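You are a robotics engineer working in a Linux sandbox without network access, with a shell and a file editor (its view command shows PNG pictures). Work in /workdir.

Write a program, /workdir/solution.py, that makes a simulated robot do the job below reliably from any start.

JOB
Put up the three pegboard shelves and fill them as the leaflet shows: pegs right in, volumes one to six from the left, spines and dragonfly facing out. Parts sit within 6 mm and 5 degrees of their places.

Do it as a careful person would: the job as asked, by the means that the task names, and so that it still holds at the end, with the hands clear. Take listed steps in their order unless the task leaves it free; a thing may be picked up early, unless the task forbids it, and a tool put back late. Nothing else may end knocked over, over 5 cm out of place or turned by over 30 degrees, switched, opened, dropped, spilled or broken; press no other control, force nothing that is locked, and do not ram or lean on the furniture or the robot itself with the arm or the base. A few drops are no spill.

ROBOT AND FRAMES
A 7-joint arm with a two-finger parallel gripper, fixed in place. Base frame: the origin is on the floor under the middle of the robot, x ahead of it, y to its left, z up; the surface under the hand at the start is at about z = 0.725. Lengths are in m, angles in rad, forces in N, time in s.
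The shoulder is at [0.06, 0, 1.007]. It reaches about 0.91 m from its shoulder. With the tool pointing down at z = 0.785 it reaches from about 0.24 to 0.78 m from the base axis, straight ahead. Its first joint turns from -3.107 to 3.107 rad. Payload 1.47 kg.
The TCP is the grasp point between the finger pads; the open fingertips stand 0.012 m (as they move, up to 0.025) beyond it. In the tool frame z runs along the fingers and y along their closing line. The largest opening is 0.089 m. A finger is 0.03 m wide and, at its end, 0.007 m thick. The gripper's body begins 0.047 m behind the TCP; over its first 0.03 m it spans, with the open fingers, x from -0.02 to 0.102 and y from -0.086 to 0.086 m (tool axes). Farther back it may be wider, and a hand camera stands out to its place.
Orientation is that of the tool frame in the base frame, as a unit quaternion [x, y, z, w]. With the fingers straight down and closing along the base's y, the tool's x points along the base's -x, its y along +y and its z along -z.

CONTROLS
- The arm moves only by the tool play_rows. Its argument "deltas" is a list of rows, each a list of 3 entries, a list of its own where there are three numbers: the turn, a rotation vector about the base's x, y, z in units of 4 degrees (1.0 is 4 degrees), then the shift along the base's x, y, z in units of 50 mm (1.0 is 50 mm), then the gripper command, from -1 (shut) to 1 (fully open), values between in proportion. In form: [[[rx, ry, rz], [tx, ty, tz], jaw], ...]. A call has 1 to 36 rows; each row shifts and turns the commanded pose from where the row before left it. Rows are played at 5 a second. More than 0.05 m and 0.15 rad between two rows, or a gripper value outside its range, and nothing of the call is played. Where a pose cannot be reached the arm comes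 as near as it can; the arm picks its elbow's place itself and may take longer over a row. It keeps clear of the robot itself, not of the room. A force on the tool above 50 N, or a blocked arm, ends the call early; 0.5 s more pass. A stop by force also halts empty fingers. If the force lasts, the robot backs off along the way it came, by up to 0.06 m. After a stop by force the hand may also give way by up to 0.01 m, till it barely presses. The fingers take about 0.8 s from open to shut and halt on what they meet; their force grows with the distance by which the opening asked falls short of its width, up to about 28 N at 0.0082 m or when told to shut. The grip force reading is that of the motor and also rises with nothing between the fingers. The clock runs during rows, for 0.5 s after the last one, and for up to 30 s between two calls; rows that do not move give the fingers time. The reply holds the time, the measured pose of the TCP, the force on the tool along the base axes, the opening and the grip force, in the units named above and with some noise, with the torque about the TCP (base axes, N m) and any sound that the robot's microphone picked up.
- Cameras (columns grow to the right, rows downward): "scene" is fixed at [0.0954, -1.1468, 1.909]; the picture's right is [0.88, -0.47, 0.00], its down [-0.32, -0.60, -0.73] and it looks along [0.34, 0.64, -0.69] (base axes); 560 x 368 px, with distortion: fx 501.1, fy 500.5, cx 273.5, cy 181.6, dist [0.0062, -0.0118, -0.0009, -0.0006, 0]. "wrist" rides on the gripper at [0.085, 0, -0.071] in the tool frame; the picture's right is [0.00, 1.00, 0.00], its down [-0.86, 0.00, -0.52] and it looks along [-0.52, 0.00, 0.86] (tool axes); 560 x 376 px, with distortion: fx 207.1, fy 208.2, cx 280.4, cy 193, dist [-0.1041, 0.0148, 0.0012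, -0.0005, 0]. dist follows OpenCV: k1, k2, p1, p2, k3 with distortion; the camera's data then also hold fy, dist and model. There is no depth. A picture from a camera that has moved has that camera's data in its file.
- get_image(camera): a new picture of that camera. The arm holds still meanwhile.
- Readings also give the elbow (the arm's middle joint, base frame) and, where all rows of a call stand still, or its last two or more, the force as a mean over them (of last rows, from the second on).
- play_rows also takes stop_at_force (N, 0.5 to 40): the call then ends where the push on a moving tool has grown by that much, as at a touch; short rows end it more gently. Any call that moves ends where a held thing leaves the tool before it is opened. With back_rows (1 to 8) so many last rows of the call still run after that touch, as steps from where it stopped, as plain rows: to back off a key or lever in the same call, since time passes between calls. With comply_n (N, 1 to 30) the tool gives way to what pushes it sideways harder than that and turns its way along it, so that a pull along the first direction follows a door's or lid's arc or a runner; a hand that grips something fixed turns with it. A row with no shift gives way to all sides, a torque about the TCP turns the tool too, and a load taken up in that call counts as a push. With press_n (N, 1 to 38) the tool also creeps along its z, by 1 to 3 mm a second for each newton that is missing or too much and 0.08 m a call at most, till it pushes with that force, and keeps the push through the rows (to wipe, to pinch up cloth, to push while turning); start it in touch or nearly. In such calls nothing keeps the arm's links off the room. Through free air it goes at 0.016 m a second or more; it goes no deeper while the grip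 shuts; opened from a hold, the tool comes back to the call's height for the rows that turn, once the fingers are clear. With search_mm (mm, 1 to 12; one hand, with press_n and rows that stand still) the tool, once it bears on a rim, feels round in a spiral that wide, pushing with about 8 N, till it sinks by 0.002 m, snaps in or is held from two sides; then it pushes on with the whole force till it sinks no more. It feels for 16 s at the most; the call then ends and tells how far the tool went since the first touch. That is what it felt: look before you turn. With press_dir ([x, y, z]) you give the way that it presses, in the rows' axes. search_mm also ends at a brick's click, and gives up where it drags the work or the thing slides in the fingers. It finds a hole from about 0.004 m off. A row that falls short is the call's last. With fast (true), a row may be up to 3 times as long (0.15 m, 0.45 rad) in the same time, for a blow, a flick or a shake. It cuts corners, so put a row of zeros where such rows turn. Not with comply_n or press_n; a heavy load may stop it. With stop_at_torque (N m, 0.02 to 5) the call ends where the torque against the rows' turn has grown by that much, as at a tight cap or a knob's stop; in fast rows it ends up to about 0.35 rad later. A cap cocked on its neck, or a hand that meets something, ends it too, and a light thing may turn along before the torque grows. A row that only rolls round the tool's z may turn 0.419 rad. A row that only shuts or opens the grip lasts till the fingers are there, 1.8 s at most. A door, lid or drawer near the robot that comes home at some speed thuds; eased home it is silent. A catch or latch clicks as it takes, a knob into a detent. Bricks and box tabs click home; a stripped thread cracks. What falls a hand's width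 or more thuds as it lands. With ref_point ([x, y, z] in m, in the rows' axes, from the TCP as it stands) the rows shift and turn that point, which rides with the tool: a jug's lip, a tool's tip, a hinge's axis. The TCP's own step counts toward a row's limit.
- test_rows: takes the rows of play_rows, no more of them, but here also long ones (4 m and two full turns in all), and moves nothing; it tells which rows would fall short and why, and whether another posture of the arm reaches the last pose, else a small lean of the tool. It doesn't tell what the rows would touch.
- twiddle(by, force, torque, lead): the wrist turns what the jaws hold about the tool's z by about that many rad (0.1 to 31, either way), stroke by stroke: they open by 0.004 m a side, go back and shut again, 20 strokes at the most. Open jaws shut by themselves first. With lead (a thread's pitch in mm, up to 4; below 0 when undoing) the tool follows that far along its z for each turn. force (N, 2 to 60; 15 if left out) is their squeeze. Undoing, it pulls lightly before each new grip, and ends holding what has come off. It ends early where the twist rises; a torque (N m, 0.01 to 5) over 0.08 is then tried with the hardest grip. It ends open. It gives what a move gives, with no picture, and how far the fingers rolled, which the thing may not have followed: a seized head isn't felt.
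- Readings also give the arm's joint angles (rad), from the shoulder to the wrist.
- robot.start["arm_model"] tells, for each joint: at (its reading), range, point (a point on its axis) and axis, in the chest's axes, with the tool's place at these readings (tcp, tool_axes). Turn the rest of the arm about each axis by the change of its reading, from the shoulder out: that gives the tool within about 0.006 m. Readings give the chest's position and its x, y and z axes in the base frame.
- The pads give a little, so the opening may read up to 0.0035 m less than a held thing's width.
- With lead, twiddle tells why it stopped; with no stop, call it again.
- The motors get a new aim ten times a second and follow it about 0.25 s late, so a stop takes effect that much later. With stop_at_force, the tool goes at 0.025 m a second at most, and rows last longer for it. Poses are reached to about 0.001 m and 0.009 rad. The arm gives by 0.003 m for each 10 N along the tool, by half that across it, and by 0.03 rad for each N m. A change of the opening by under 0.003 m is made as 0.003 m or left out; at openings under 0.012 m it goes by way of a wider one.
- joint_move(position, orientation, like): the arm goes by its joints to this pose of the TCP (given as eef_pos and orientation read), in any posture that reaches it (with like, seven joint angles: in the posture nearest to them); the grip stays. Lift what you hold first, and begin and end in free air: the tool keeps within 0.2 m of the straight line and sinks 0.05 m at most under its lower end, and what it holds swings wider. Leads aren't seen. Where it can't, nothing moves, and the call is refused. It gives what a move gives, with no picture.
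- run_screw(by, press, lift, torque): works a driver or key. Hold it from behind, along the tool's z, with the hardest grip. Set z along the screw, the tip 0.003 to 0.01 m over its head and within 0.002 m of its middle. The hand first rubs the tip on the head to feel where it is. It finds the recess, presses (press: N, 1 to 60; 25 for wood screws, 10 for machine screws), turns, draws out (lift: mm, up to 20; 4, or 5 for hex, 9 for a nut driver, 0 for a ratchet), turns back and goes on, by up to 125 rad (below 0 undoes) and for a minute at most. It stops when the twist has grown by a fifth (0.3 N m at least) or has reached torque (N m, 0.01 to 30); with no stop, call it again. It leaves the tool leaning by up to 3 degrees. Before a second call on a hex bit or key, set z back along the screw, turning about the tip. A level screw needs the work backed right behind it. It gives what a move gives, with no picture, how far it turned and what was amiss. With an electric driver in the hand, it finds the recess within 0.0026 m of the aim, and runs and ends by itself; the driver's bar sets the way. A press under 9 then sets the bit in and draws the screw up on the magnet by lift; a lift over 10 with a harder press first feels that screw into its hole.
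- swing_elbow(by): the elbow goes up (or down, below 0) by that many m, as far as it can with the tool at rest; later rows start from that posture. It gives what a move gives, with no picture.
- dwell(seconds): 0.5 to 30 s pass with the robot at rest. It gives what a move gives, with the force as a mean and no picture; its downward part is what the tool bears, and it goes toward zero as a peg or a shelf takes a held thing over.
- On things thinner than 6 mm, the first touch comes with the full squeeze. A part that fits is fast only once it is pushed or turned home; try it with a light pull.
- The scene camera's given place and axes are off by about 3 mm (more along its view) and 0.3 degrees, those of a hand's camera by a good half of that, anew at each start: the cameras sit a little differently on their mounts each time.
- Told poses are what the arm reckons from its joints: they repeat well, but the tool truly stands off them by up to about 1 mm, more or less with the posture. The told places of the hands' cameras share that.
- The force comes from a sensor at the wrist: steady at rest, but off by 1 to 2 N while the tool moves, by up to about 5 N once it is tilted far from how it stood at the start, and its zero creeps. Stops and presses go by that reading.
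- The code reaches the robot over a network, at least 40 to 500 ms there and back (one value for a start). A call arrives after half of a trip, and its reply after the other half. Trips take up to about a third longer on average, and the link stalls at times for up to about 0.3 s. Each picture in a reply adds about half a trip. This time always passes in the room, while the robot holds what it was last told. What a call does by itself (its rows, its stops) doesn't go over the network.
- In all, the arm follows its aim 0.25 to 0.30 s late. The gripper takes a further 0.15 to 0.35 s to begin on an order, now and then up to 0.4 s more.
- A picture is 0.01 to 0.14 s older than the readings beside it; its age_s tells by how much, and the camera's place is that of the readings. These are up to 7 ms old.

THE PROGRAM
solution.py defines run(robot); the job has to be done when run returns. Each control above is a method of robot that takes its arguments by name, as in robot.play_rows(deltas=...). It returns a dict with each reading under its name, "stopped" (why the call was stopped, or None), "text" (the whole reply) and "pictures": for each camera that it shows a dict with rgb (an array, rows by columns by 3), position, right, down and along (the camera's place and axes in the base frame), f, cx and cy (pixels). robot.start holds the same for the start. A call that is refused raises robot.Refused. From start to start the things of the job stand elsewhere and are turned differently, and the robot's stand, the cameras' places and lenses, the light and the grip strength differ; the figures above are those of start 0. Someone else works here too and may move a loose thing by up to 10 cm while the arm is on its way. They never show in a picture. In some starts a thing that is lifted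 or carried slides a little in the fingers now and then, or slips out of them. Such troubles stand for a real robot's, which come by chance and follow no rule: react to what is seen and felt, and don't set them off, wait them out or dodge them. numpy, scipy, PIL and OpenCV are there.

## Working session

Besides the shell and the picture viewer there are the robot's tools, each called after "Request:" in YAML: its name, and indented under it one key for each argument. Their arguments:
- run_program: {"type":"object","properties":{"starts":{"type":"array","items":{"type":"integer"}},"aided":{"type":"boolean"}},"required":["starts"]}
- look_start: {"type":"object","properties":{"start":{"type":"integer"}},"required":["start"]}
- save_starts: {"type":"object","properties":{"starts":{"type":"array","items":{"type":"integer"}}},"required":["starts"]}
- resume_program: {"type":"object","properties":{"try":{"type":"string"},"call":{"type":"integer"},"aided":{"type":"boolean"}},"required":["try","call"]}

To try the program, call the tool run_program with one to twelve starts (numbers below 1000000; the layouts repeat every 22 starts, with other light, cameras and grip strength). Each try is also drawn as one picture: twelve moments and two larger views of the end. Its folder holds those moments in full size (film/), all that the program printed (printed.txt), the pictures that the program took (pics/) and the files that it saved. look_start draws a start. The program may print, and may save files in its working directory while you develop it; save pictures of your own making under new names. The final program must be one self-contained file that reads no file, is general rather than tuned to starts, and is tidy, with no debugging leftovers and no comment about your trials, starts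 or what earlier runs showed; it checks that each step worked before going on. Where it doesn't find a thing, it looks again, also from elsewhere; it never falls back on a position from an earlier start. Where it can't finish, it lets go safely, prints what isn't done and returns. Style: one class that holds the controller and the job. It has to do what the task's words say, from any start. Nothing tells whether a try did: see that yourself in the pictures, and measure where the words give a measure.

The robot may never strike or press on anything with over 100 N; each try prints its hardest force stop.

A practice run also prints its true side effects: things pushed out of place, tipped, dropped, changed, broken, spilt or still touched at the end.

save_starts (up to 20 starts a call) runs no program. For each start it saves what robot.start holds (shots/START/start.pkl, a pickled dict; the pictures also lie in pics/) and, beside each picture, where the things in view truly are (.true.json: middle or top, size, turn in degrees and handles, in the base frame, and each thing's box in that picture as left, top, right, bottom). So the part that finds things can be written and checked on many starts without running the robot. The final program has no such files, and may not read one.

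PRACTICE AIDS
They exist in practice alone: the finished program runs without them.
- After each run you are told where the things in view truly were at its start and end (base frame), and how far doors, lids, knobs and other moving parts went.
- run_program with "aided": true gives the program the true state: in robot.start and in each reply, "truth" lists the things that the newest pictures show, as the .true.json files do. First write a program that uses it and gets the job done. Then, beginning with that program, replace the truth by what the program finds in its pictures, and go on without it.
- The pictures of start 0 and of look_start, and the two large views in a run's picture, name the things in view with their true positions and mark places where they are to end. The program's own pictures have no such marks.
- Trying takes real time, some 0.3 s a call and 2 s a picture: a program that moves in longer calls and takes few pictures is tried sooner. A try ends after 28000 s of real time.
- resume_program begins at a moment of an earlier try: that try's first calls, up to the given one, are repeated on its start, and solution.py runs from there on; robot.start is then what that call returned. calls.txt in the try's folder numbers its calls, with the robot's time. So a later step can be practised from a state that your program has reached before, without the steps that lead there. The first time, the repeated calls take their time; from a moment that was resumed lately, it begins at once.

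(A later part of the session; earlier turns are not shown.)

```bash
cd /workdir && cat src/a_head.py src/b_init.py
```

```text
"""Puts up three pegboard shelves and fills them as the leaflet shows.

Everything is found with the wrist camera by fitting edge models of the parts.
Motions are planned against a world of boxes, and each step is checked by eye
or by touch before the next one begins.

A pose is a 4x4 matrix. A box is a pose whose last row holds its half sizes.
A part's own frame lies at its middle and matches the pegboard's frame when
the part is in its place: x into the pegboard, y to the left, z up.
"""
import functools
import heapq
import itertools
from types import SimpleNamespace as Record

import cv2
import numpy as np
from scipy.optimize import linear_sum_assignment
from scipy.spatial.transform import Rotation

MM = 0.001
DEG = np.pi / 180
TABLE = 0.725
TABLE_EDGE = -0.618
CELL = 0.002
OPENING = 0.0889
CRUISE = 0.93
PAD = 0.009
LEVER = 0.3
SAG = 2 * DEG
WRIST = 0.275
EASY_REACH = 0.665
FULL_REACH = 0.72
ARM_MARGIN = 0.008
EX, EY, EZ = np.eye(3)


def unit(v):
    return v / (np.linalg.norm(v, axis=-1, keepdims=True) + 1e-12)


def shift(x=0.0, y=0.0, z=0.0):
    T = np.eye(4)
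    T[:3, 3] = x if np.ndim(x) else (x, y, z)
    return T


def turn(rotvec):
    T = np.eye(4)
    T[:3, :3] = Rotation.from_rotvec(rotvec).as_matrix()
    return T


def inverse(T):
    out = np.eye(4)
    out[:3, :3] = T[:3, :3].T
    out[:3, 3] = -T[:3, :3].T @ T[:3, 3]
    return out


def twisted(T, twist):
    """The pose shifted by twist[:3] and turned about its origin by twist[3:]."""
    out = turn(twist[3:]) @ T
    out[:3, 3] = T[:3, 3] + twist[:3]
    return out


def twist_between(A, B):
    return np.r_[B[:3, 3] - A[:3, 3], Rotation.from_matrix(B[:3, :3] @ A[:3, :3].T).as_rotvec()]


def carried(T, points):
    return points @ T[:3, :3].T + T[:3, 3]


def heading(T):
    return np.arctan2(T[1, 0], T[0, 0])


def slant(tilt, yaw=0.0):
    """The tool leaning from straight down toward the yaw, camera on the far side."""
    return turn(EZ * yaw) @ turn(-EY * tilt) @ np.diag([1.0, -1.0, -1.0, 1.0])


def moved(T, x=0.0, y=0.0, z=0.0):
    return shift(x, y, z) @ T


def raised(T, height):
    """The pose, lifted to the height if it is lower."""
    return moved(T, z=max(0.0, height - T[2, 3]))


def boxes_mm(*spans):
    """Boxes from rows of x0, x1, y0, y1, z0, z1 in mm."""
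    spans = np.array(spans, float).reshape(-1, 3, 2) * MM
    out = np.tile(np.eye(4), (len(spans), 1, 1))
    out[:, :3, 3] = spans.mean(2)
    out[:, 3, :3] = np.abs(np.diff(spans)[..., 0]) / 2
    return out


def posed(T, boxes):
    """The boxes carried to a pose, or to each of a stack of poses."""
    T = T[..., None, :, :]
    out = np.empty(np.broadcast_shapes(T.shape, boxes.shape))
    out[..., :3, :] = T[..., :3, :3] @ boxes[..., :3, :]
    out[..., :3, 3] += T[..., :3, 3]
    out[..., 3, :] = boxes[..., 3, :]
    return out


def corners(box):
    return carried(box, np.array(list(itertools.product((-1, 1), repeat=3))) * box[3, :3])


def box_gaps(first, second, far=0.05):
    """For each box of second, its least distance from the boxes of first, up to far."""
    first = first.reshape(-1, 4, 4)
    offset = np.einsum('bji,abj->abi', second[:, :3, :3], first[:, None, :3, 3] - second[:, :3, 3])
    rough = np.linalg.norm(np.maximum(np.abs(offset) - second[:, 3, :3], 0), axis=2)
    a, b = np.nonzero(rough - np.linalg.norm(first[:, 3, :3], axis=1)[:, None] < far)
    t, ha, hb = offset[a, b], first[a, 3, :3], second[b, 3, :3]
    R = second[b, :3, :3].transpose(0, 2, 1) @ first[a, :3, :3]
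    A = np.abs(R)
    along_b = np.abs(t) - hb - np.einsum('nij,nj->ni', A, ha)
    along_a = np.abs(np.einsum('nij,ni->nj', R, t)) - ha - np.einsum('nij,ni->nj', A, hb)
    u, v = [1, 2, 0], [2, 0, 1]
    across = (np.abs(t[:, v, None] * R[:, u] - t[:, u, None] * R[:, v])
              - hb[:, u, None] * A[:, v] - hb[:, v, None] * A[:, u]
              - ha[:, None, u] * A[:, :, v] - ha[:, None, v] * A[:, :, u])
    gap = np.where(A < 0.9999, across / np.sqrt(np.maximum(1 - R * R, 1e-6)), -1).max((1, 2), initial=-1)
    for along in (along_a, along_b):
        apart = np.linalg.norm(np.maximum(along, 0), axis=1)
        gap = np.maximum(gap, np.where(apart > 0, apart, along.max(1, initial=-1)))
    out = np.full(len(second), far)
    np.minimum.at(out, b, gap)
    return out


def hidden(eye, points, boxes):
    """Which of the points lie behind one of the boxes as seen from the eye."""
    origin = np.einsum('bji,bj->bi', boxes[:, :3, :3], eye - boxes[:, :3, 3])[:, None]
    ray = (points - eye) @ boxes[:, :3, :3] + 1e-12
    reach = boxes[:, None, 3, :3] / np.abs(ray)
    enter, leave = (-origin / ray - reach).max(2), (-origin / ray + reach).min(2)
    return ((enter < leave) & (enter < 0.99) & (enter > 0)).any(0)


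def edge(a, b, n1, n2, smooth=False, step=6.0):
    """Samples of an edge given in mm: point, direction, two face normals, smoothness."""
    a, b = np.array(a, float), np.array(b, float)
    count = max(1, int(round(np.linalg.norm(b - a) / step)))
    points = a + (np.arange(count)[:, None] + 0.5) / count * (b - a)
    return np.c_[points * MM, np.tile(np.r_[unit(b - a), n1, n2, smooth], (count, 1))]


def outline(points, normal, step=6.0):
    """Edge samples of a closed figure drawn on a face."""
    return np.vstack([edge(a, b, normal, normal, step=step) for a, b in zip(points, np.roll(points, -1, 0))])


def prism(profile, depth, step=6.0):
    """Edge samples of a profile (y, z; anticlockwise) drawn out along x."""
    ring = np.c_[np.zeros(len(profile)), profile]
    following = np.roll(ring, -1, 0)
    normals = unit(np.cross(following - ring, EX))
    end, parts = EX * depth / 2, []
    for a, b, n, before in zip(ring, following, normals, np.roll(normals, 1, 0)):
        parts.append(edge(a - end, a + end, n, before, n @ before > 0.9, step))
        parts += [edge(a + side * end, b + side * end, n, side * EX, step=step) for side in (-1, 1)]
    return np.vstack(parts)


def cuboid(x, y, z, step=6.0):
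    return prism(np.array([(-y, -z), (y, -z), (y, z), (-y, z)]) / 2, x, step)


def lathe(profile, sides=24, step=4.0):
    """Edge samples of a profile (radius, z; from the foot up) turned about z."""
    profile = np.array(profile, float)
    slopes = unit(np.diff(profile, axis=0))
    half, parts = np.pi / sides, []

    def at(angle, radius, z):
        return np.array([radius * np.cos(angle), radius * np.sin(angle), z])

    for angle, k in itertools.product(np.arange(sides) * 2 * half, range(1, len(slopes))):
        (dr0, dz0), (dr, dz) = slopes[k - 1], slopes[k]
        parts.append(edge(at(angle - half, *profile[k]), at(angle + half, *profile[k]),
                          at(angle, dz0, -dr0), at(angle, dz, -dr), dr0 * dr + dz0 * dz > 0.7, 20))
        if abs(dz) > 0.1:
            parts.append(edge(at(angle, *profile[k]), at(angle, *profile[k + 1]),
                              at(angle - half, dz, -dr), at(angle + half, dz, -dr), True, step))
    return np.vstack(parts)


def circle(radius, count):
    angles = np.arange(count) * 2 * np.pi / count
    return radius * np.c_[np.cos(angles), np.sin(angles)]


def grid_mm(xs, ys, zs):
    return np.array(list(itertools.product(xs, ys, zs)), float) * MM


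def part_kind(size, edges, patches, top=None, yaws=(0,), slack=(6, 5), rest=None, height=None, **more):
    """A kind of part, given in mm and degrees.

    patches: surface points and their normal, by name, for colour checks.
    top: height, length and width of the rectangle that it shows from above.
    yaws, slack: the turns to try at a spot, and the range of the fit from each.
    rest, height: its attitude and the height of its middle as it is handed out.
    """
    x, y, z = np.array(size) / 2
    return Record(half=np.array([x, y, z]) * MM, box=boxes_mm((-x, x, -y, y, -z, z)), edges=edges, patches=patches,
                  top=top and np.array(top) * MM, yaws=np.array(yaws) * DEG, slack=(slack[0] * MM, slack[1] * DEG),
                  rest=np.eye(4) if rest is None else rest, height=(height or z) * MM, **more)


def board_kind(length, groove):
    notch = [(-11, -8), (-6, -3), (6, -3), (11, -8)]
    profile = [(y + dy, z) for y in (-groove, groove) for dy, z in notch]
    profile += [(length / 2, -8), (length / 2, 8), (-length / 2, 8), (-length / 2, -8)]
    return part_kind((105, length, 16), prism(np.array(profile, float), 105, 8),
                     {'body': (grid_mm([-52], range(-60, 61, 15), [2]), -EX)}, top=(111, length, 16), yaws=(0, 180),
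                     slack=(6, 2), rest=turn(-EZ * np.pi / 2) @ turn(EY * np.pi / 2), height=58.5, groove=groove * MM)


def book_edges():
    """The covers, which are open at the fore-edge, and the three faces of the page block."""
    covers = cuboid(90, 22, 130, 8)
    parts = [covers[(covers[:, 0] < 0.0449) | (np.abs(covers[:, 4]) < 0.5)]]
    for s in (-1, 1):
        parts += [edge((-42.5, y, 63 * s), (43, y, 63 * s), s * EZ, s * EZ, step=5) for y in (-9, 9)]
        parts += [edge((-42.5, -8, 63 * s), (-42.5, 8, 63 * s), s * EZ, s * EZ, step=2.5),
                  edge((43, -8, 63 * s), (43, 8, 63 * s), s * EZ, EX, step=2),
                  edge((43, 9 * s, -63), (43, 9 * s, 63), EX, EX, step=8)]
    return np.vstack(parts)


QUARTER = np.linspace(0, np.pi / 2, 15)
CORE = grid_mm((-6, 0, 6), (-6, 0, 6), [0])
KINDS = {
    'peg': part_kind(
        (147, 19, 19), lathe([(0, -73.5), (7.3, -73.5), (9.5, -70), (9.5, 70), (7.3, 73.5), (0, 73.5)],
                             step=8)[:, [2, 0, 1, 5, 3, 4, 8, 6, 7, 11, 9, 10, 12]],
        {'body': (grid_mm(range(-60, 61, 15), [0], [0]), None)}, top=(21, 147, 19), slack=(6, 3), height=21),
    'short board': board_kind(150, 40),
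    'long board': board_kind(290, 120),
    'book': part_kind(
        (90, 22, 130),
        book_edges(),
        {'body': (grid_mm(range(-35, 36, 10), (-3, 3), [63]), EZ),
         'left': (grid_mm((-35, -20, 20, 35), [11], (-20, 0, 45, 55)), EY),
         'right': (grid_mm((-35, -20, 20, 35), [-11], (-20, 0, 45, 55)), -EY),
         'spine': (grid_mm([-45], (-4, 0, 4), range(-30, 56, 8)), -EX),
         'pages': (grid_mm([43], (-4, 0, 4), range(-30, 56, 8)), EX)}, top=(128, 86, 19)),
    'bookend': part_kind(
        (48, 40, 80), prism(np.vstack([(-20, -40), np.c_[40 * np.cos(QUARTER) - 20, 80 * np.sin(QUARTER) - 40]]), 48, 5),
        {'body': (np.vstack([CORE * 2 - (0, 0.002, z) for z in (0, 0.02)]), None)},
        yaws=range(0, 360, 30), slack=(14, 17)),
    'frame': part_kind(
        (22, 68, 88),
        np.vstack([cuboid(22, 68, 88, 5),
                   outline([(-11, -27.5, -37.5), (-11, 27.5, -37.5), (-11, 27.5, 37.5), (-11, -27.5, 37.5)], -EX)]),
        {'body': (grid_mm((-4, 4), range(-24, 25, 12), [44]), EZ),
         'picture': (grid_mm([-11], (-18, -10, 10, 18), (-20, -10, 26, 30)), -EX),
         'back': (grid_mm([11], (-18, -10, 10, 18), (-20, -10, 26, 30)), EX)}, top=(88, 68, 22), yaws=(90, 270)),
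    'vase': part_kind(
        (46, 46, 95), lathe([(0, -47.5), (16.5, -47.5), (22.7, -34), (23, -10), (10.7, 22), (10.7, 43), (11.5, 47),
                             (8, 47.5), (0, 0)]),
        {'body': (np.vstack([CORE * 2 - (0, 0, z) for z in (0.01, 0.025)]), None)}, slack=(16, 0)),
    'plant': part_kind(
        (49, 49, 80), lathe([(0, -40), (18.5, -40), (24.7, 10), (0, 10)]),
        {'body': (CORE * 2 - (0, 0, 0.025), None), 'leaves': (CORE + (0, 0, 0.028), None)}, slack=(16, 0)),
}


def grasp(point, tilt, yaw, width, cost):
    """A way to hold a part, given in mm and degrees: the tool's pose in the part's frame."""
    return Record(T=shift(np.array(point) * MM) @ slant(tilt * DEG, yaw * DEG), width=width * MM, cost=cost)


def lead(tilt):
    """How far, in mm, a finger's foremost corner stands ahead of the TCP."""
    return 24 * np.sin(tilt * DEG) + 15.5 * np.cos(tilt * DEG)


def board_grasps(offsets):
    """Holds by the front edge, with the fingers on the two faces."""
    return [Record(T=shift(x * MM, y * MM) @ turn(EZ * yaw * DEG) @ turn(EY * np.pi / 2) @ turn(EZ * roll * DEG),
                   width=0.016, cost=abs(yaw) / 40 + abs(y) / 25 + cost)
            for x, cost in ((-23, 0), (-37, 1.5)) for y in offsets for yaw in (0, 15, -15, 30, -30) for roll in (90, -90)]


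# The holds with which a part can be put in its place.
FINAL_GRASPS = {
    'peg': [grasp((-17, 0, 13), tilt, 0, 19, abs(tilt - 48) / 15) for tilt in (40, 48, 56)],
    'short board': board_grasps([0]),
    'long board': board_grasps([0, -20, 20, -40, 40]),
    'book': [grasp((-15 - lead(tilt), 0, z), tilt, 0, 22, abs(tilt - 25) / 40 + (z - 34) / 15)
             for tilt in (5, 18, 30, 45, 58) for z in (34, 46)],
    'bookend': [grasp((-17 * way, -1, z), tilt, 90 - 90 * way, 39, abs(tilt - 56) / 30 + (z + 6) / 15)
                for way in (1, -1) for tilt, z in ((45, -6), (56, -6), (68, -6), (45, 4), (56, 4), (68, 2), (75, 4))],
    'frame': [grasp((-5, 0, z), tilt, 0, 68, abs(tilt - 52) / 30 + z / 20) for tilt in (52, 62) for z in (2, 16)],
    'vase': [grasp((-4, 0, z), tilt, 0, 22, cost) for tilt, z, cost in ((50, 46, 0), (60, 42, 0.3), (72, 38, 0.8),
                                                                        (38, 48, 0.3))],
    'plant': [grasp((-7, 0, z), tilt, 0, 48, cost) for tilt, z, cost in ((55, 0, 0), (65, -2, 0.3), (42, 2, 0.3))],
}
# Where else a part may be pinched: the fingers' closing line, the width along it, and the pads' middle with its cost.
PINCHES = {
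    'peg': [(EY, 19, {(0, 0, 0): 0})],
    'short board': [(EZ, 16, {(0, 0, 0): 0, (-25, 0, 0): 0.5, (25, 0, 0): 0.5, (0, -50, 0): 1, (0, 50, 0): 1})],
    'long board': [(EZ, 16, {(x, y, 0): abs(y) / 25 + 0.3 for x in (-20, 20) for y in (-30, 0, 30)})],
    'book': [(EY, 22, {(x, 0, z): abs(x) / 50 + {0: 0, 42: 0.6, 65: 3}[abs(z)]
                       for x in (-26, 0, 26) for z in (-42, 0, 42, 65)})],
    'bookend': [(EX, 48, {(0, -4, -12): 0, (0, -5, 8): 0.7}), (EY, 39, {(0, -1, -14): 0.7, (0, -2, 4): 2})],
    'frame': [(EY, 68, {(0, 0, 0): 0, (0, 0, 22): 0.4, (0, 0, -22): 0.4}),
              (EX, 22, {(0, 0, 0): 0, (0, 0, 22): 0.4, (0, -22, 22): 1, (0, 22, 22): 1})],
    'vase': [(EY, 22, {(0, 0, 34): 0.3}), (EY, 46, {(0, 0, -12): 0.6})],
    'plant': [(EY, 48, {(0, 0, -4): 0})],
}
# How far, in degrees and either way, the closing fingers may turn and tip a part that cannot be taken square.
TWISTS = {'book': ((12, 0), (24, 0), (20, 12), (28, 22)), 'bookend': ((14, 0), (26, 0)), 'frame': ((12, 0), (24, 0))}
# Where a part is set down when the fingers have no room at its place, to be pushed home from there:
# mm toward the pegboard, mm along its own y, and the cost.
STANDOFFS = {'book': ((-34, 0, 3), (-42, 0, 4)), 'bookend': ((0, 30, 3), (-20, 30, 5))}
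# By how much the fingers open wider than a part: if there is room, and where there is little.
ROOMS = (0.016, 0.010, 0.006)
# Where, in turn, a peg's tip feels for its hole: to the left and up.
PECKS = np.vstack([(0, 0), circle(2.6, 4)[[3, 1, 0, 2]], circle(5, 10)]) * MM
< truncated lines 333-471 >
...paxes(1, 2)).as_rotvec()]
            there = np.linalg.norm(miss, axis=1) < 0.0005
            if there.all():
                break
            step = (J.swapaxes(1, 2) @ np.linalg.solve(J @ J.swapaxes(1, 2) + 1e-4 * np.eye(6), miss[..., None]))[..., 0]
            step *= np.minimum(1, 0.4 / (np.abs(step).max(1, keepdims=True) + 1e-9))
            q = np.clip(q + step, self.limits[0] + 0.04, self.limits[1] - 0.04)
        return q, there

    def strain(self, q):
        """A cost for postures near a joint's end, near a singularity or with the elbow swung far out."""
        room = np.minimum(q - self.limits[0], self.limits[1] - q)
        weakest = np.linalg.svd(self.jacobian(q)[1], compute_uv=False)[:, -1]
        return (6 * np.maximum(0.35 - room, 0).sum(1) + 40 * np.maximum(0.075 - weakest, 0)
                + 0.8 * np.maximum(np.abs(q[:, 2]) - 0.6, 0) + 2 * np.maximum(-0.9 - q[:, 1], 0))

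    def arm_boxes(self, q):
        links = self.chain(q)
        return np.concatenate([posed(links[entry[0]], box) for entry, box in zip(ARM_LINKS, self.link_boxes)], 1)

    # ------------------------------------------------------------------ motion

    def note(self, reply):
        self.T = shift(reply['eef_pos']) @ turn(Rotation.from_quat(reply['orientation']).as_rotvec())
        self.q = np.array(reply['joint angles'], float)
        self.force = np.array(reply['wrist_force'], float)
        self.width = reply['gripper_width']
        self.stopped = reply['stopped']
        self.reply = reply  #D
        return reply

    def row(self, twist=np.zeros(6)):
        return [(twist[3:] / (4 * DEG)).tolist(), (twist[:3] / 0.05).tolist(), self.jaw]

    def play(self, rows, **options):
        self.note(self.robot.play_rows(deltas=rows, **options))
        self.log('play', len(rows), options)  #D
        return not self.stopped

    def glide(self, path, step=0.03, **options):
        """Goes through the tool poses without a halt; false if something stopped the move."""
        poses = self.swept([self.T, *path], step)
        rows = [self.row(twist_between(a, b)) for a, b in zip(poses, poses[1:])]
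        return all(self.play(rows[k:k + 36], **options) for k in range(0, len(rows), 36))

    def move(self, *path, **options):
        """Goes from one tool pose to the next in straight lines; false if something stopped the move."""
        return all(self.glide([goal], **options) for goal in path)

    def arrive(self, T, step=0.03):
        """Moves to a pose in free air and takes out what is left of the error."""
        if not self.move(T, step=step):
            return False
        miss = twist_between(self.T, T)
        return max(np.linalg.norm(miss[:3]), 0.1 * np.linalg.norm(miss[3:])) < 0.0008 or self.move(T)

    def set_jaws(self, width):
        jaw = float(np.clip(2 * width / OPENING - 1, -1, 1))
        if jaw != self.jaw:
            self.jaw = jaw
            self.play([self.row()])
            for _ in range(2):
                if width > 0 and abs(self.width - width) > 0.003:
                    self.play([self.row()] * 2)

    def swing(self, q):
        """A joint move to a posture; false if it was refused or stopped."""
        T = self.tool_of(q)[0]
        try:
            self.note(self.robot.joint_move(position=T[:3, 3].tolist(), like=q.tolist(),
                                            orientation=Rotation.from_matrix(T[:3, :3]).as_quat().tolist()))
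        except self.robot.Refused:
            self.log('refused', q.round(2), T[:3, 3].round(3))  #D
            return False
        self.log('swing', 'like', q.round(2), 'off', np.abs(q - self.q).max().round(2))  #D
        return not self.stopped

    def look(self):
        reply = self.robot.get_image(camera='wrist')
        self.truth = reply.get('truth')  #D
        self.audit()  #D
        return self.view_from(reply['pictures']['wrist'])

    # --------------------------------------------------------------- clearance

    def world(self, *left_out):
        """All boxes but those of the given things, each with its thing's name if that may be set aside."""
        things = [thing for thing in self.things if thing.T is not None and thing is not self.held
                  and not any(thing is other for other in left_out)]
        return Record(boxes=np.concatenate([self.fixed] + [posed(thing.T, thing.shape.box) for thing in things]),
                      owners=[None] * len(self.fixed)
                      + [thing.name if thing.movable and thing.name not in self.stuck else None for thing in things])

    @staticmethod
    def swept(path, step=0.015):
        poses = [path[0]]
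        for start, goal in zip(path, path[1:]):
            way = twist_between(start, goal)
            count = int(max(np.linalg.norm(way[:3]), np.linalg.norm(way[3:]) * LEVER) / step) + 1
            poses += [twisted(start, way * (k + 1) / count) for k in range(count)]
        return np.array(poses)

    @staticmethod
    def judge(boxes, world, need=0.0):
        """What the boxes would touch (None stands for anything fixed), and a cost for near misses."""
        gaps = box_gaps(boxes, world.boxes, np.max(need) + 0.015) - need
        return {world.owners[k] for k in np.nonzero(gaps < 0)[0]}, float((1 - np.maximum(gaps, 0) / 0.015).sum())

    def hand_clash(self, path, width, world):
        hand = hand_boxes(width)
        hand[:, 3, :3] += HAND_MARGINS[:, None]
        return self.judge(posed(self.swept(path), hand), world)

    def airborne(self):
        """The hand and its load as boxes in the tool frame."""
        load = [posed(self.held.grip, self.held.shape.box)] if self.held else []
        return np.concatenate([hand_boxes(self.width)] + load)

    def follow(self, q, path):
        """The postures that rows along a path lead through, for a stack of first postures."""
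        trail, fine = [], np.ones(len(q), bool)
        for T in self.swept(path, 0.03):
            before = q
            q, there = self.solve(T, q, 4)
            fine &= there & (np.abs(q - before).max(1) < 0.4)
            trail.append(q)
            if not fine.any():
                break
        return np.stack(trail, 1), fine

    def trail_cost(self, trail, world):
        touched, near = self.judge(self.arm_boxes(trail), world, ARM_MARGIN)
        return touched, self.strain(trail).max() + 0.3 * near

    def postures(self, path, world, draws=40):
        """Postures at a path's first pose from which rows can follow it, as (blockers, cost, posture)."""
        key = max(path, key=lambda T: np.linalg.norm(carried(T, -0.25 * EZ) - self.points[1]))
        place = next(k for k, T in enumerate(path) if T is key)
        seeds = self.random.uniform([-0.7, -0.3, -0.5, 0.7, -2.9, -1.2, -2.5], [0.7, 0.8, 0.5, 2.0, 2.9, 2.0, 2.5],
                                    (draws, 7))
        seeds[::4, 4] *= 0.2
        seeds[:, 0] += np.arctan2(*(carried(key, -0.2 * EZ) - self.points[0])[1::-1])
        q, there = self.solve(key, np.vstack([self.q, seeds]), 30)
        if not there.any():
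            return []
        trail, fine = self.follow(q[there], path[place::-1])
        if not fine.any():
            return []
        trail, fine = self.follow(trail[fine, -1], path)
        trail, found = trail[fine], []
        for each in trail:
            touched, cost = self.trail_cost(each, world)
            if None not in touched:
                found.append((touched, cost + 0.1 * np.abs(each[0] - self.q).sum(), each[0]))
        return sorted(found, key=lambda entry: 10 * len(entry[0]) + entry[1])

    @staticmethod
    def leeway(boxes, world, wanted):
        """The clearance to keep from each box of the world: as wanted, or less where the boxes are nearer already."""
        gaps = box_gaps(boxes, world.boxes)
        return np.minimum(wanted, np.minimum(0.7 * gaps, gaps - 0.001))

    def joint_line_clear(self, a, b, world, needs):
        line = np.linspace(a, b, int(np.abs(b - a).max() / 0.05) + 2)
        return not (self.judge(posed(self.tool_of(line), self.airborne()), world, needs[0])[0]
                    or self.judge(self.arm_boxes(line), world, needs[1])[0])

    def joint_route(self, goal, world):
        """Postures that lead to the goal by clear straight lines in joint space, or None."""
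        ends = np.array([self.q, goal])
        needs = (self.leeway(posed(self.tool_of(ends), self.airborne()), world, 0.025),
                 self.leeway(self.arm_boxes(ends), world, 2 * ARM_MARGIN))
        if self.joint_line_clear(*ends, world, needs):
            return [goal]
        for count in (1,) * 40 + (2,) * 80:
            share = np.linspace(0, 1, count + 2)[1:-1, None] if count == 1 else np.array([[0.1], [0.9]])
            vias = ends[0] + share * (ends[1] - ends[0]) + self.random.normal(0, 0.2, (count, 7))
            vias[:, 1] -= self.random.uniform(0.1, 0.8)
            vias[:, 3] += self.random.uniform(-0.4, 0.4)
            route = [self.q, *np.clip(vias, self.limits[0] + 0.15, self.limits[1] - 0.15), goal]
            if self.strain(np.array(route[1:-1])).max() < 3 and all(
                    self.joint_line_clear(a, b, world, needs) for a, b in zip(route, route[1:])):
                return route[1:]
        return None

    def next_leg(self, goal):
        """As much of the joint line to the goal as keeps the tool near its own straight line."""
        for share in (1, 0.7, 0.5, 0.35, 0.25):
            end = self.q + share * (goal - self.q)
            places = self.tool_of(np.linspace(self.q, end, 15))[:, :3, 3]
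            if (np.linalg.norm(places - np.linspace(places[0], places[-1], 15), axis=1).max() < 0.14
                    and places[:, 2].min() > places[[0, -1], 2].min() - 0.035):
                break
        return end

    def travel(self, goal, world):
        """Goes to a posture by joint moves, with a new route wherever the arm takes up another posture than asked."""
        route = self.joint_route(goal, world)
        for _ in range(20):
            if not route:
                return route is not None
            leg = self.next_leg(route[0])
            if not self.swing(leg):
                break
            if np.abs(self.q - leg).max() > 0.3:
                route = self.joint_route(goal, world)
            elif np.allclose(leg, route[0]):
                route = route[1:]
        return False

    def rows_cost(self, path, world):
        """What it costs the arm to follow a path by rows from its present posture; infinite if it cannot."""
        trail, fine = self.follow(self.q[None], [self.T] + path)
        touched, cost = self.trail_cost(trail[0], world) if fine[0] else (True, 0)
        return np.inf if touched else cost

    def routes(self, A, B, boxes, world):
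        """The arcs round the shoulder on which boxes on the tool get clear from one pose to another, lowest first."""
        centre = shift(*self.points[0, :2])
        bearings = [np.arctan2(*(T[:2, 3] - centre[:2, 3])[::-1]) for T in (A, B)]
        start, end = (turn(-EZ * bearing) @ inverse(centre) @ T for bearing, T in zip(bearings, (A, B)))
        ways = [twist_between(start, end)]
        angle = np.linalg.norm(ways[0][3:])
        if angle > 1.8:
            ways.append(np.r_[ways[0][:3], ways[0][3:] * (1 - 2 * np.pi / angle)])
        need = self.leeway(posed(np.array([A, B]), boxes), world, 0.03)
        count = 2 if np.linalg.norm(twist_between(A, B) * (1, 1, 1, LEVER, LEVER, LEVER)) < 0.15 else 8
        for (up, inward), way in itertools.product(DETOURS, ways):
            shares = np.arange(1, count + 1) / count
            route = [centre @ turn(EZ * np.interp(share, (0, 1), bearings))
                     @ moved(twisted(start, way * share), -inward * bump, 0, up * bump)
                     for share, bump in zip(shares, np.minimum(1, 4 * np.minimum(shares, 1 - shares)))]
            if not self.judge(posed(self.swept([A] + route, 0.025), boxes), world, need)[0]:
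                yield route

    def go_by_rows(self, path, around, limit):
        """Goes to a path's first pose by rows, if that is clear and leaves the arm fit for the rest."""
        world, best = self.world(), None
        for route in itertools.islice(self.routes(self.T, path[0], self.airborne(), world), 5):
            cost = max(self.rows_cost(route, world), self.rows_cost(route + path, around))
            if cost < limit:
                best, limit = route, cost - 0.5
                if cost < 1:
                    break
        if best is None:
            return False
        arrived = self.glide(best, 0.032 if self.held else 0.042)
        self.check_load()
        return arrived and self.rows_cost(path, around) < limit + 2.5

    def go_by_joints(self, path, around):
        """Goes to a path's first pose by joint moves, trying one sort of posture after another."""
        tried = []
        for touched, cost, q in self.postures(path, around, 160):
            if touched or len(tried) > 3 or any(np.abs(q - other).max() < 0.5 for other in tried):
                continue
            tried.append(q)
            arrived = self.travel(q, self.world())
            self.check_load()
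            if arrived and self.rows_cost(path, around) < cost + 1.5:
                return True
        return False

    def rise(self, height):
        """Lifts the tool, and draws it in where the arm would be too stretched; false if it cannot."""
        world, inward = self.world(), unit((self.points[1] - self.T[:3, 3]) * (1, 1, 0))
        need = np.minimum(self.leeway(posed(self.T, self.airborne()), world, 0.0), -0.002)
        for way in (EZ, unit(EZ + 0.5 * inward), unit(EZ + 1.5 * inward), inward):
            goal = moved(self.T, way * height)
            if (not self.judge(posed(self.swept([self.T, goal])[1:], self.airborne()), world, need)[0]
                    and self.rows_cost([goal], world) < 8):
                return self.move(goal, step=0.02)
        return False

    def go_to_start(self, path, thing=None):
        """Brings the tool to a path's first pose, in a posture from which rows can follow the path with the thing.

        A load goes by rows if it can. Joint moves need more room, so where refused they begin and end higher up.
        """
        around, inward = self.world(thing), unit((self.points[1] - path[0][:3, 3]) * (1, 1, 0))
        if self.go_by_rows(path, around, 7 if self.held else 1) or self.go_by_joints(path, around):
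            return
        for height, back in ((0.06, 0.02), (0.1, 0.08), (0.16, 0.02), (0.2, 0.1)):
            entry = [moved(path[0], height * EZ + back * inward)] + path
            if self.T[2, 3] < TABLE + 0.4:
                self.rise(0.06)
                self.check_load()
            if self.go_by_rows(path, around, 4):
                return
            if self.go_by_joints(entry, around) and self.move(path[0]):
                return
        self.check_load()
        raise RuntimeError('the arm found no way there')
```

```bash
cd /workdir && sed -n 330,409p src/a_head.py; sed -n 1,65p src/b_init.py
```

```text
ROOMS = (0.016, 0.010, 0.006)
# Where, in turn, a peg's tip feels for its hole: to the left and up.
PECKS = np.vstack([(0, 0), circle(2.6, 4)[[3, 1, 0, 2]], circle(5, 10)]) * MM
# Turns about its own z that leave a part looking the same.
SYMMETRY = {'peg': 2, 'short board': 2, 'long board': 2, 'vase': 18, 'plant': 18}
COVERS = np.log([(45, 65, 125), (50, 95, 62), (145, 45, 45), (205, 195, 165), (35, 115, 115), (95, 62, 45)])

# The leaflet, step by step: name, kind, place of the middle in the pegboard's frame (mm), turn (degrees).
LEAFLET = (
    [(f'peg {k + 1}', 'peg', (-37.5, y, z), 0)
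     for k, (y, z) in enumerate(((280, 165), (200, 165), (120, 85), (-120, 85), (-200, 245), (-280, 245)))]
    + [('long board', 'long board', (-53.5, 0, 97.5), 0), ('left board', 'short board', (-53.5, 240, 177.5), 0),
       ('right board', 'short board', (-53.5, -240, 257.5), 0), ('left bookend', 'bookend', (-53, 90, 145.5), 0)]
    + [(f'volume {k + 1}', 'book', (-53, 58 - 23.2 * k, 170.5), 0) for k in range(6)]
    + [('right bookend', 'bookend', (-53, -90, 145.5), 180), ('plant', 'plant', (-53.5, -240, 305.5), 0),
       ('frame', 'frame', (-38, 270, 229.5), 0), ('vase', 'vase', (-58.4, 200, 233), 0)])

HOLE_ROWS = 85 + 80 * np.arange(3)
HOLE_COLUMNS = 80 * np.arange(8) - 280
PEGBOARD_EDGES = np.vstack([outline(np.c_[np.zeros(12), circle(10.2, 12) + (y, z)], -EX)
                            for y in HOLE_COLUMNS for z in HOLE_ROWS])

# The fixed surroundings in the pegboard's frame: the pegboard, its two feet, the wall to its left
# with the window sill, the wall behind it, and the leaflet's easel.
FURNITURE = np.concatenate([
    boxes_mm((0, 40, -320, 320, 0, 331), (-206, 0, 94, 136, 0, 8), (-206, 0, -136, -94, 0, 8),
             (-1500, 400, 494, 700, 0, 1200), (-1500, -375, 412, 500, 135, 195), (130, 400, -1200, 500, 0, 1200)),
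    posed(shift(-0.125, 0, 0) @ turn(EY * 37 * DEG), boxes_mm((0, 120, -820, -315, 0, 330)))])
# The room that parts may take up before they have been seen.
CLUTTER = boxes_mm((-620, 100, -600, 490, 0, 135))
# What holds a peg or a board as it is handed out, in the part's frame.
HOLDERS = {'peg': boxes_mm((-47, -33, -27, 27, -21, -4), (33, 47, -27, 27, -21, -4)),
           'short board': boxes_mm((24, 58.5, -17, 17, -21, 21)), 'long board': boxes_mm((24, 58.5, -80, 80, -21, 21))}
# Flat areas that have not the table's colour: the mat, and the floor beyond the table's front edge.
NOT_TABLE = boxes_mm((-620, 130, -1200, -508, 0, 3), (-1500, -612, -1200, 500, -2, 1))

# The robot's own stand, shoulder and post, and its links as (joint that carries it, joint at its origin,
# joint axes that are its y and z, extent).
OWN_BASE = boxes_mm((-200, 190, -170, 170, 0, 745), (-30, 150, -90, 90, 745, 930), (-150, -65, 125, 215, 745, 1800))
ARM_LINKS = [(3, 3, 3, 4, (-60, 60, -100, 100, -60, 60)), (4, 4, 5, 4, (-52, 52, -52, 52, -330, -130)),
             (4, 4, 5, 4, (-48, 48, -92, 92, -130, 48)), (5, 4, 5, 6, (-122, 45, -48, 48, -70, 45))]
# How far, in m, a way through the air may be drawn up and in toward the robot.
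DETOURS = ((0, 0), (0.03, 0.03), (0, 0.08), (0.07, 0.07), (0.03, 0.15), (0.12, 0.04), (0.12, 0.15), (0.2, 0.2))
# From where a spot is looked at for something lost: degrees round it and from above.
SEARCH_SIDES = ((-55, 35), (-55, 12), (0, 5), (55, 12), (55, 35), (0, 40))
SETBACKS = 8
HAND_MARGINS = np.array([1.5, 1.5, 2] * 2 + [4] * 8) * MM
CAMERA = np.array([0.085, 0, -0.071])


def hand_boxes(width):
    """The gripper in the tool frame at an opening: six finger boxes, then its body, then the camera."""
    w = width / MM / 2
    tip = np.interp(2 * w, (0, 22, 44, 66, 89), (25, 24.2, 22, 18, 12))
    wide = np.interp(2 * w, (0, 22, 44, 89), (50, 60, 70, 86))
    fingers = [span for s in (-1, 1) for span in (
        (-15.5, 15.5, s * w, s * (w + 7.5), tip - 12, tip),
        (-15.5, 15.5, s * w, s * (w + 13), tip - 42, tip - 12),
        (-12, 12, s * (w + 1), s * (w + 20), -50, tip - 42))]
    return boxes_mm(*fingers, (-9, 9, -wide + 10, wide - 10, -60, -42), (-9, 9, -wide, wide, -88, -55),
                    (-25, 25, -50, 50, -70, -47), (-37, 37, -50, 50, -155, -70), (-60, -37, -18, 18, -122, -84),
                    (-42, 42, -56, 42, -235, -155), (35, 90, -12, 12, -132, -95), (76, 107, -22, 22, -102, -66))


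def body_gap(hold, kind):
    """How far the gripper's body stays off the box round the part that it holds."""
    return box_gaps(posed(hold.T, hand_boxes(hold.width)[7:]), KINDS[kind].box)[0]


@functools.lru_cache(maxsize=None)
def grasps(kind, final):
    """The final holds of a kind, or those and its pinches from all sides, each as deep as the gripper allows."""
    found = [hold for hold in FINAL_GRASPS[kind] if body_gap(hold, kind) > 0.003]
    for line, width, middles in () if final else PINCHES[kind]:
        for middle, angle, roll in itertools.product(middles, np.arange(0, 360, 15) * DEG, (0, np.pi)):
            T = shift(np.array(middle) * MM) @ turn(line * angle) @ turn(np.cross(EY, line) * np.pi / 2) @ turn(EZ * roll)
            holds = (Record(T=T @ shift(z=-PAD - back), width=width * MM, cost=middles[middle] + 15 * back)
                     for back in np.arange(0, 0.021 if middle != (0, 0, 0) or width > 30 else 0.04, 0.004))
            found += itertools.islice((hold for hold in holds if body_gap(hold, kind) > 0.009), 1)
    return found
class ShelfJob:
    """The arm's controller, the eye and the job itself. A step that fails raises RuntimeError."""

    def __init__(self, robot):
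        self.robot = robot
        self.random = np.random.default_rng(0)
        self.mount = np.eye(4)
        self.cast = np.zeros(3)
        self.masks = {}
        self.board = None
        self.fixed = np.concatenate([boxes_mm((190, 1200, -1500, 800, 600, TABLE / MM)), OWN_BASE])
        self.things = []
        self.stuck = set()
        self.held = None
        self.jaw = 1.0
        self.read_arm(robot.start)
        self.note(robot.start)

    # -------------------------------------------------------------- kinematics

    def read_arm(self, start):
        model = start['arm_model']
        chest = np.eye(4)
        chest[:3] = np.c_[np.transpose(start['chest axes']), start['chest position']]
        self.joints_at, self.limits = np.array(model['at']), np.array(model['range']).T
        self.points = carried(chest, np.array(model['point']))
        self.axes = unit(np.array(model['axis']) @ chest[:3, :3].T)
        self.screws = np.zeros((7, 4, 4))
        self.screws[:, :3, :3] = np.cross(np.eye(3), self.axes[:, None])
        self.screws[:, :3, 3] = np.cross(self.points, self.axes)
        self.tool_at = chest @ shift(model['tcp']) @ turn(
            Rotation.from_matrix(np.transpose(model['tool_axes'])).as_rotvec())
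        links = []
        for _, origin, y, z, span in ARM_LINKS:
            frame = shift(self.points[origin])
            frame[:3, :3] = np.c_[np.cross(self.axes[y], self.axes[z]), self.axes[y], self.axes[z]]
            links.append(posed(frame, boxes_mm(span)))
        self.link_boxes = links

    def chain(self, q):
        """The motion of each link for a stack of postures."""
        angle = (np.atleast_2d(q) - self.joints_at).T[..., None, None]
        steps = (np.eye(4) + np.sin(angle) * self.screws[:, None]
                 + (1 - np.cos(angle)) * (self.screws @ self.screws)[:, None])
        return np.array(list(itertools.accumulate(steps, np.matmul)))

    def tool_of(self, q):
        return self.chain(q)[6] @ self.tool_at

    def jacobian(self, q):
        links = self.chain(q)
        tool = links[6] @ self.tool_at
        axes = np.einsum('jnab,jb->nja', links[..., :3, :3], self.axes)
        points = np.einsum('jnab,jb->nja', links[..., :3, :3], self.points) + links[..., :3, 3].swapaxes(0, 1)
        return tool, np.concatenate([np.cross(axes, tool[:, None, :3, 3] - points), LEVER * axes], 2).swapaxes(1, 2)

    def solve(self, T, q, rounds):
        """Steps a stack of postures toward a tool pose by the least joint motion; tells which got there."""
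        for _ in range(rounds + 1):
            tool, J = self.jacobian(q)
            miss = np.c_[T[:3, 3] - tool[:, :3, 3],
                         LEVER * Rotation.from_matrix(T[:3, :3] @ tool[:, :3, :3].swapaxes(1, 2)).as_rotvec()]
            there = np.linalg.norm(miss, axis=1) < 0.0005
            if there.all():
                break
```

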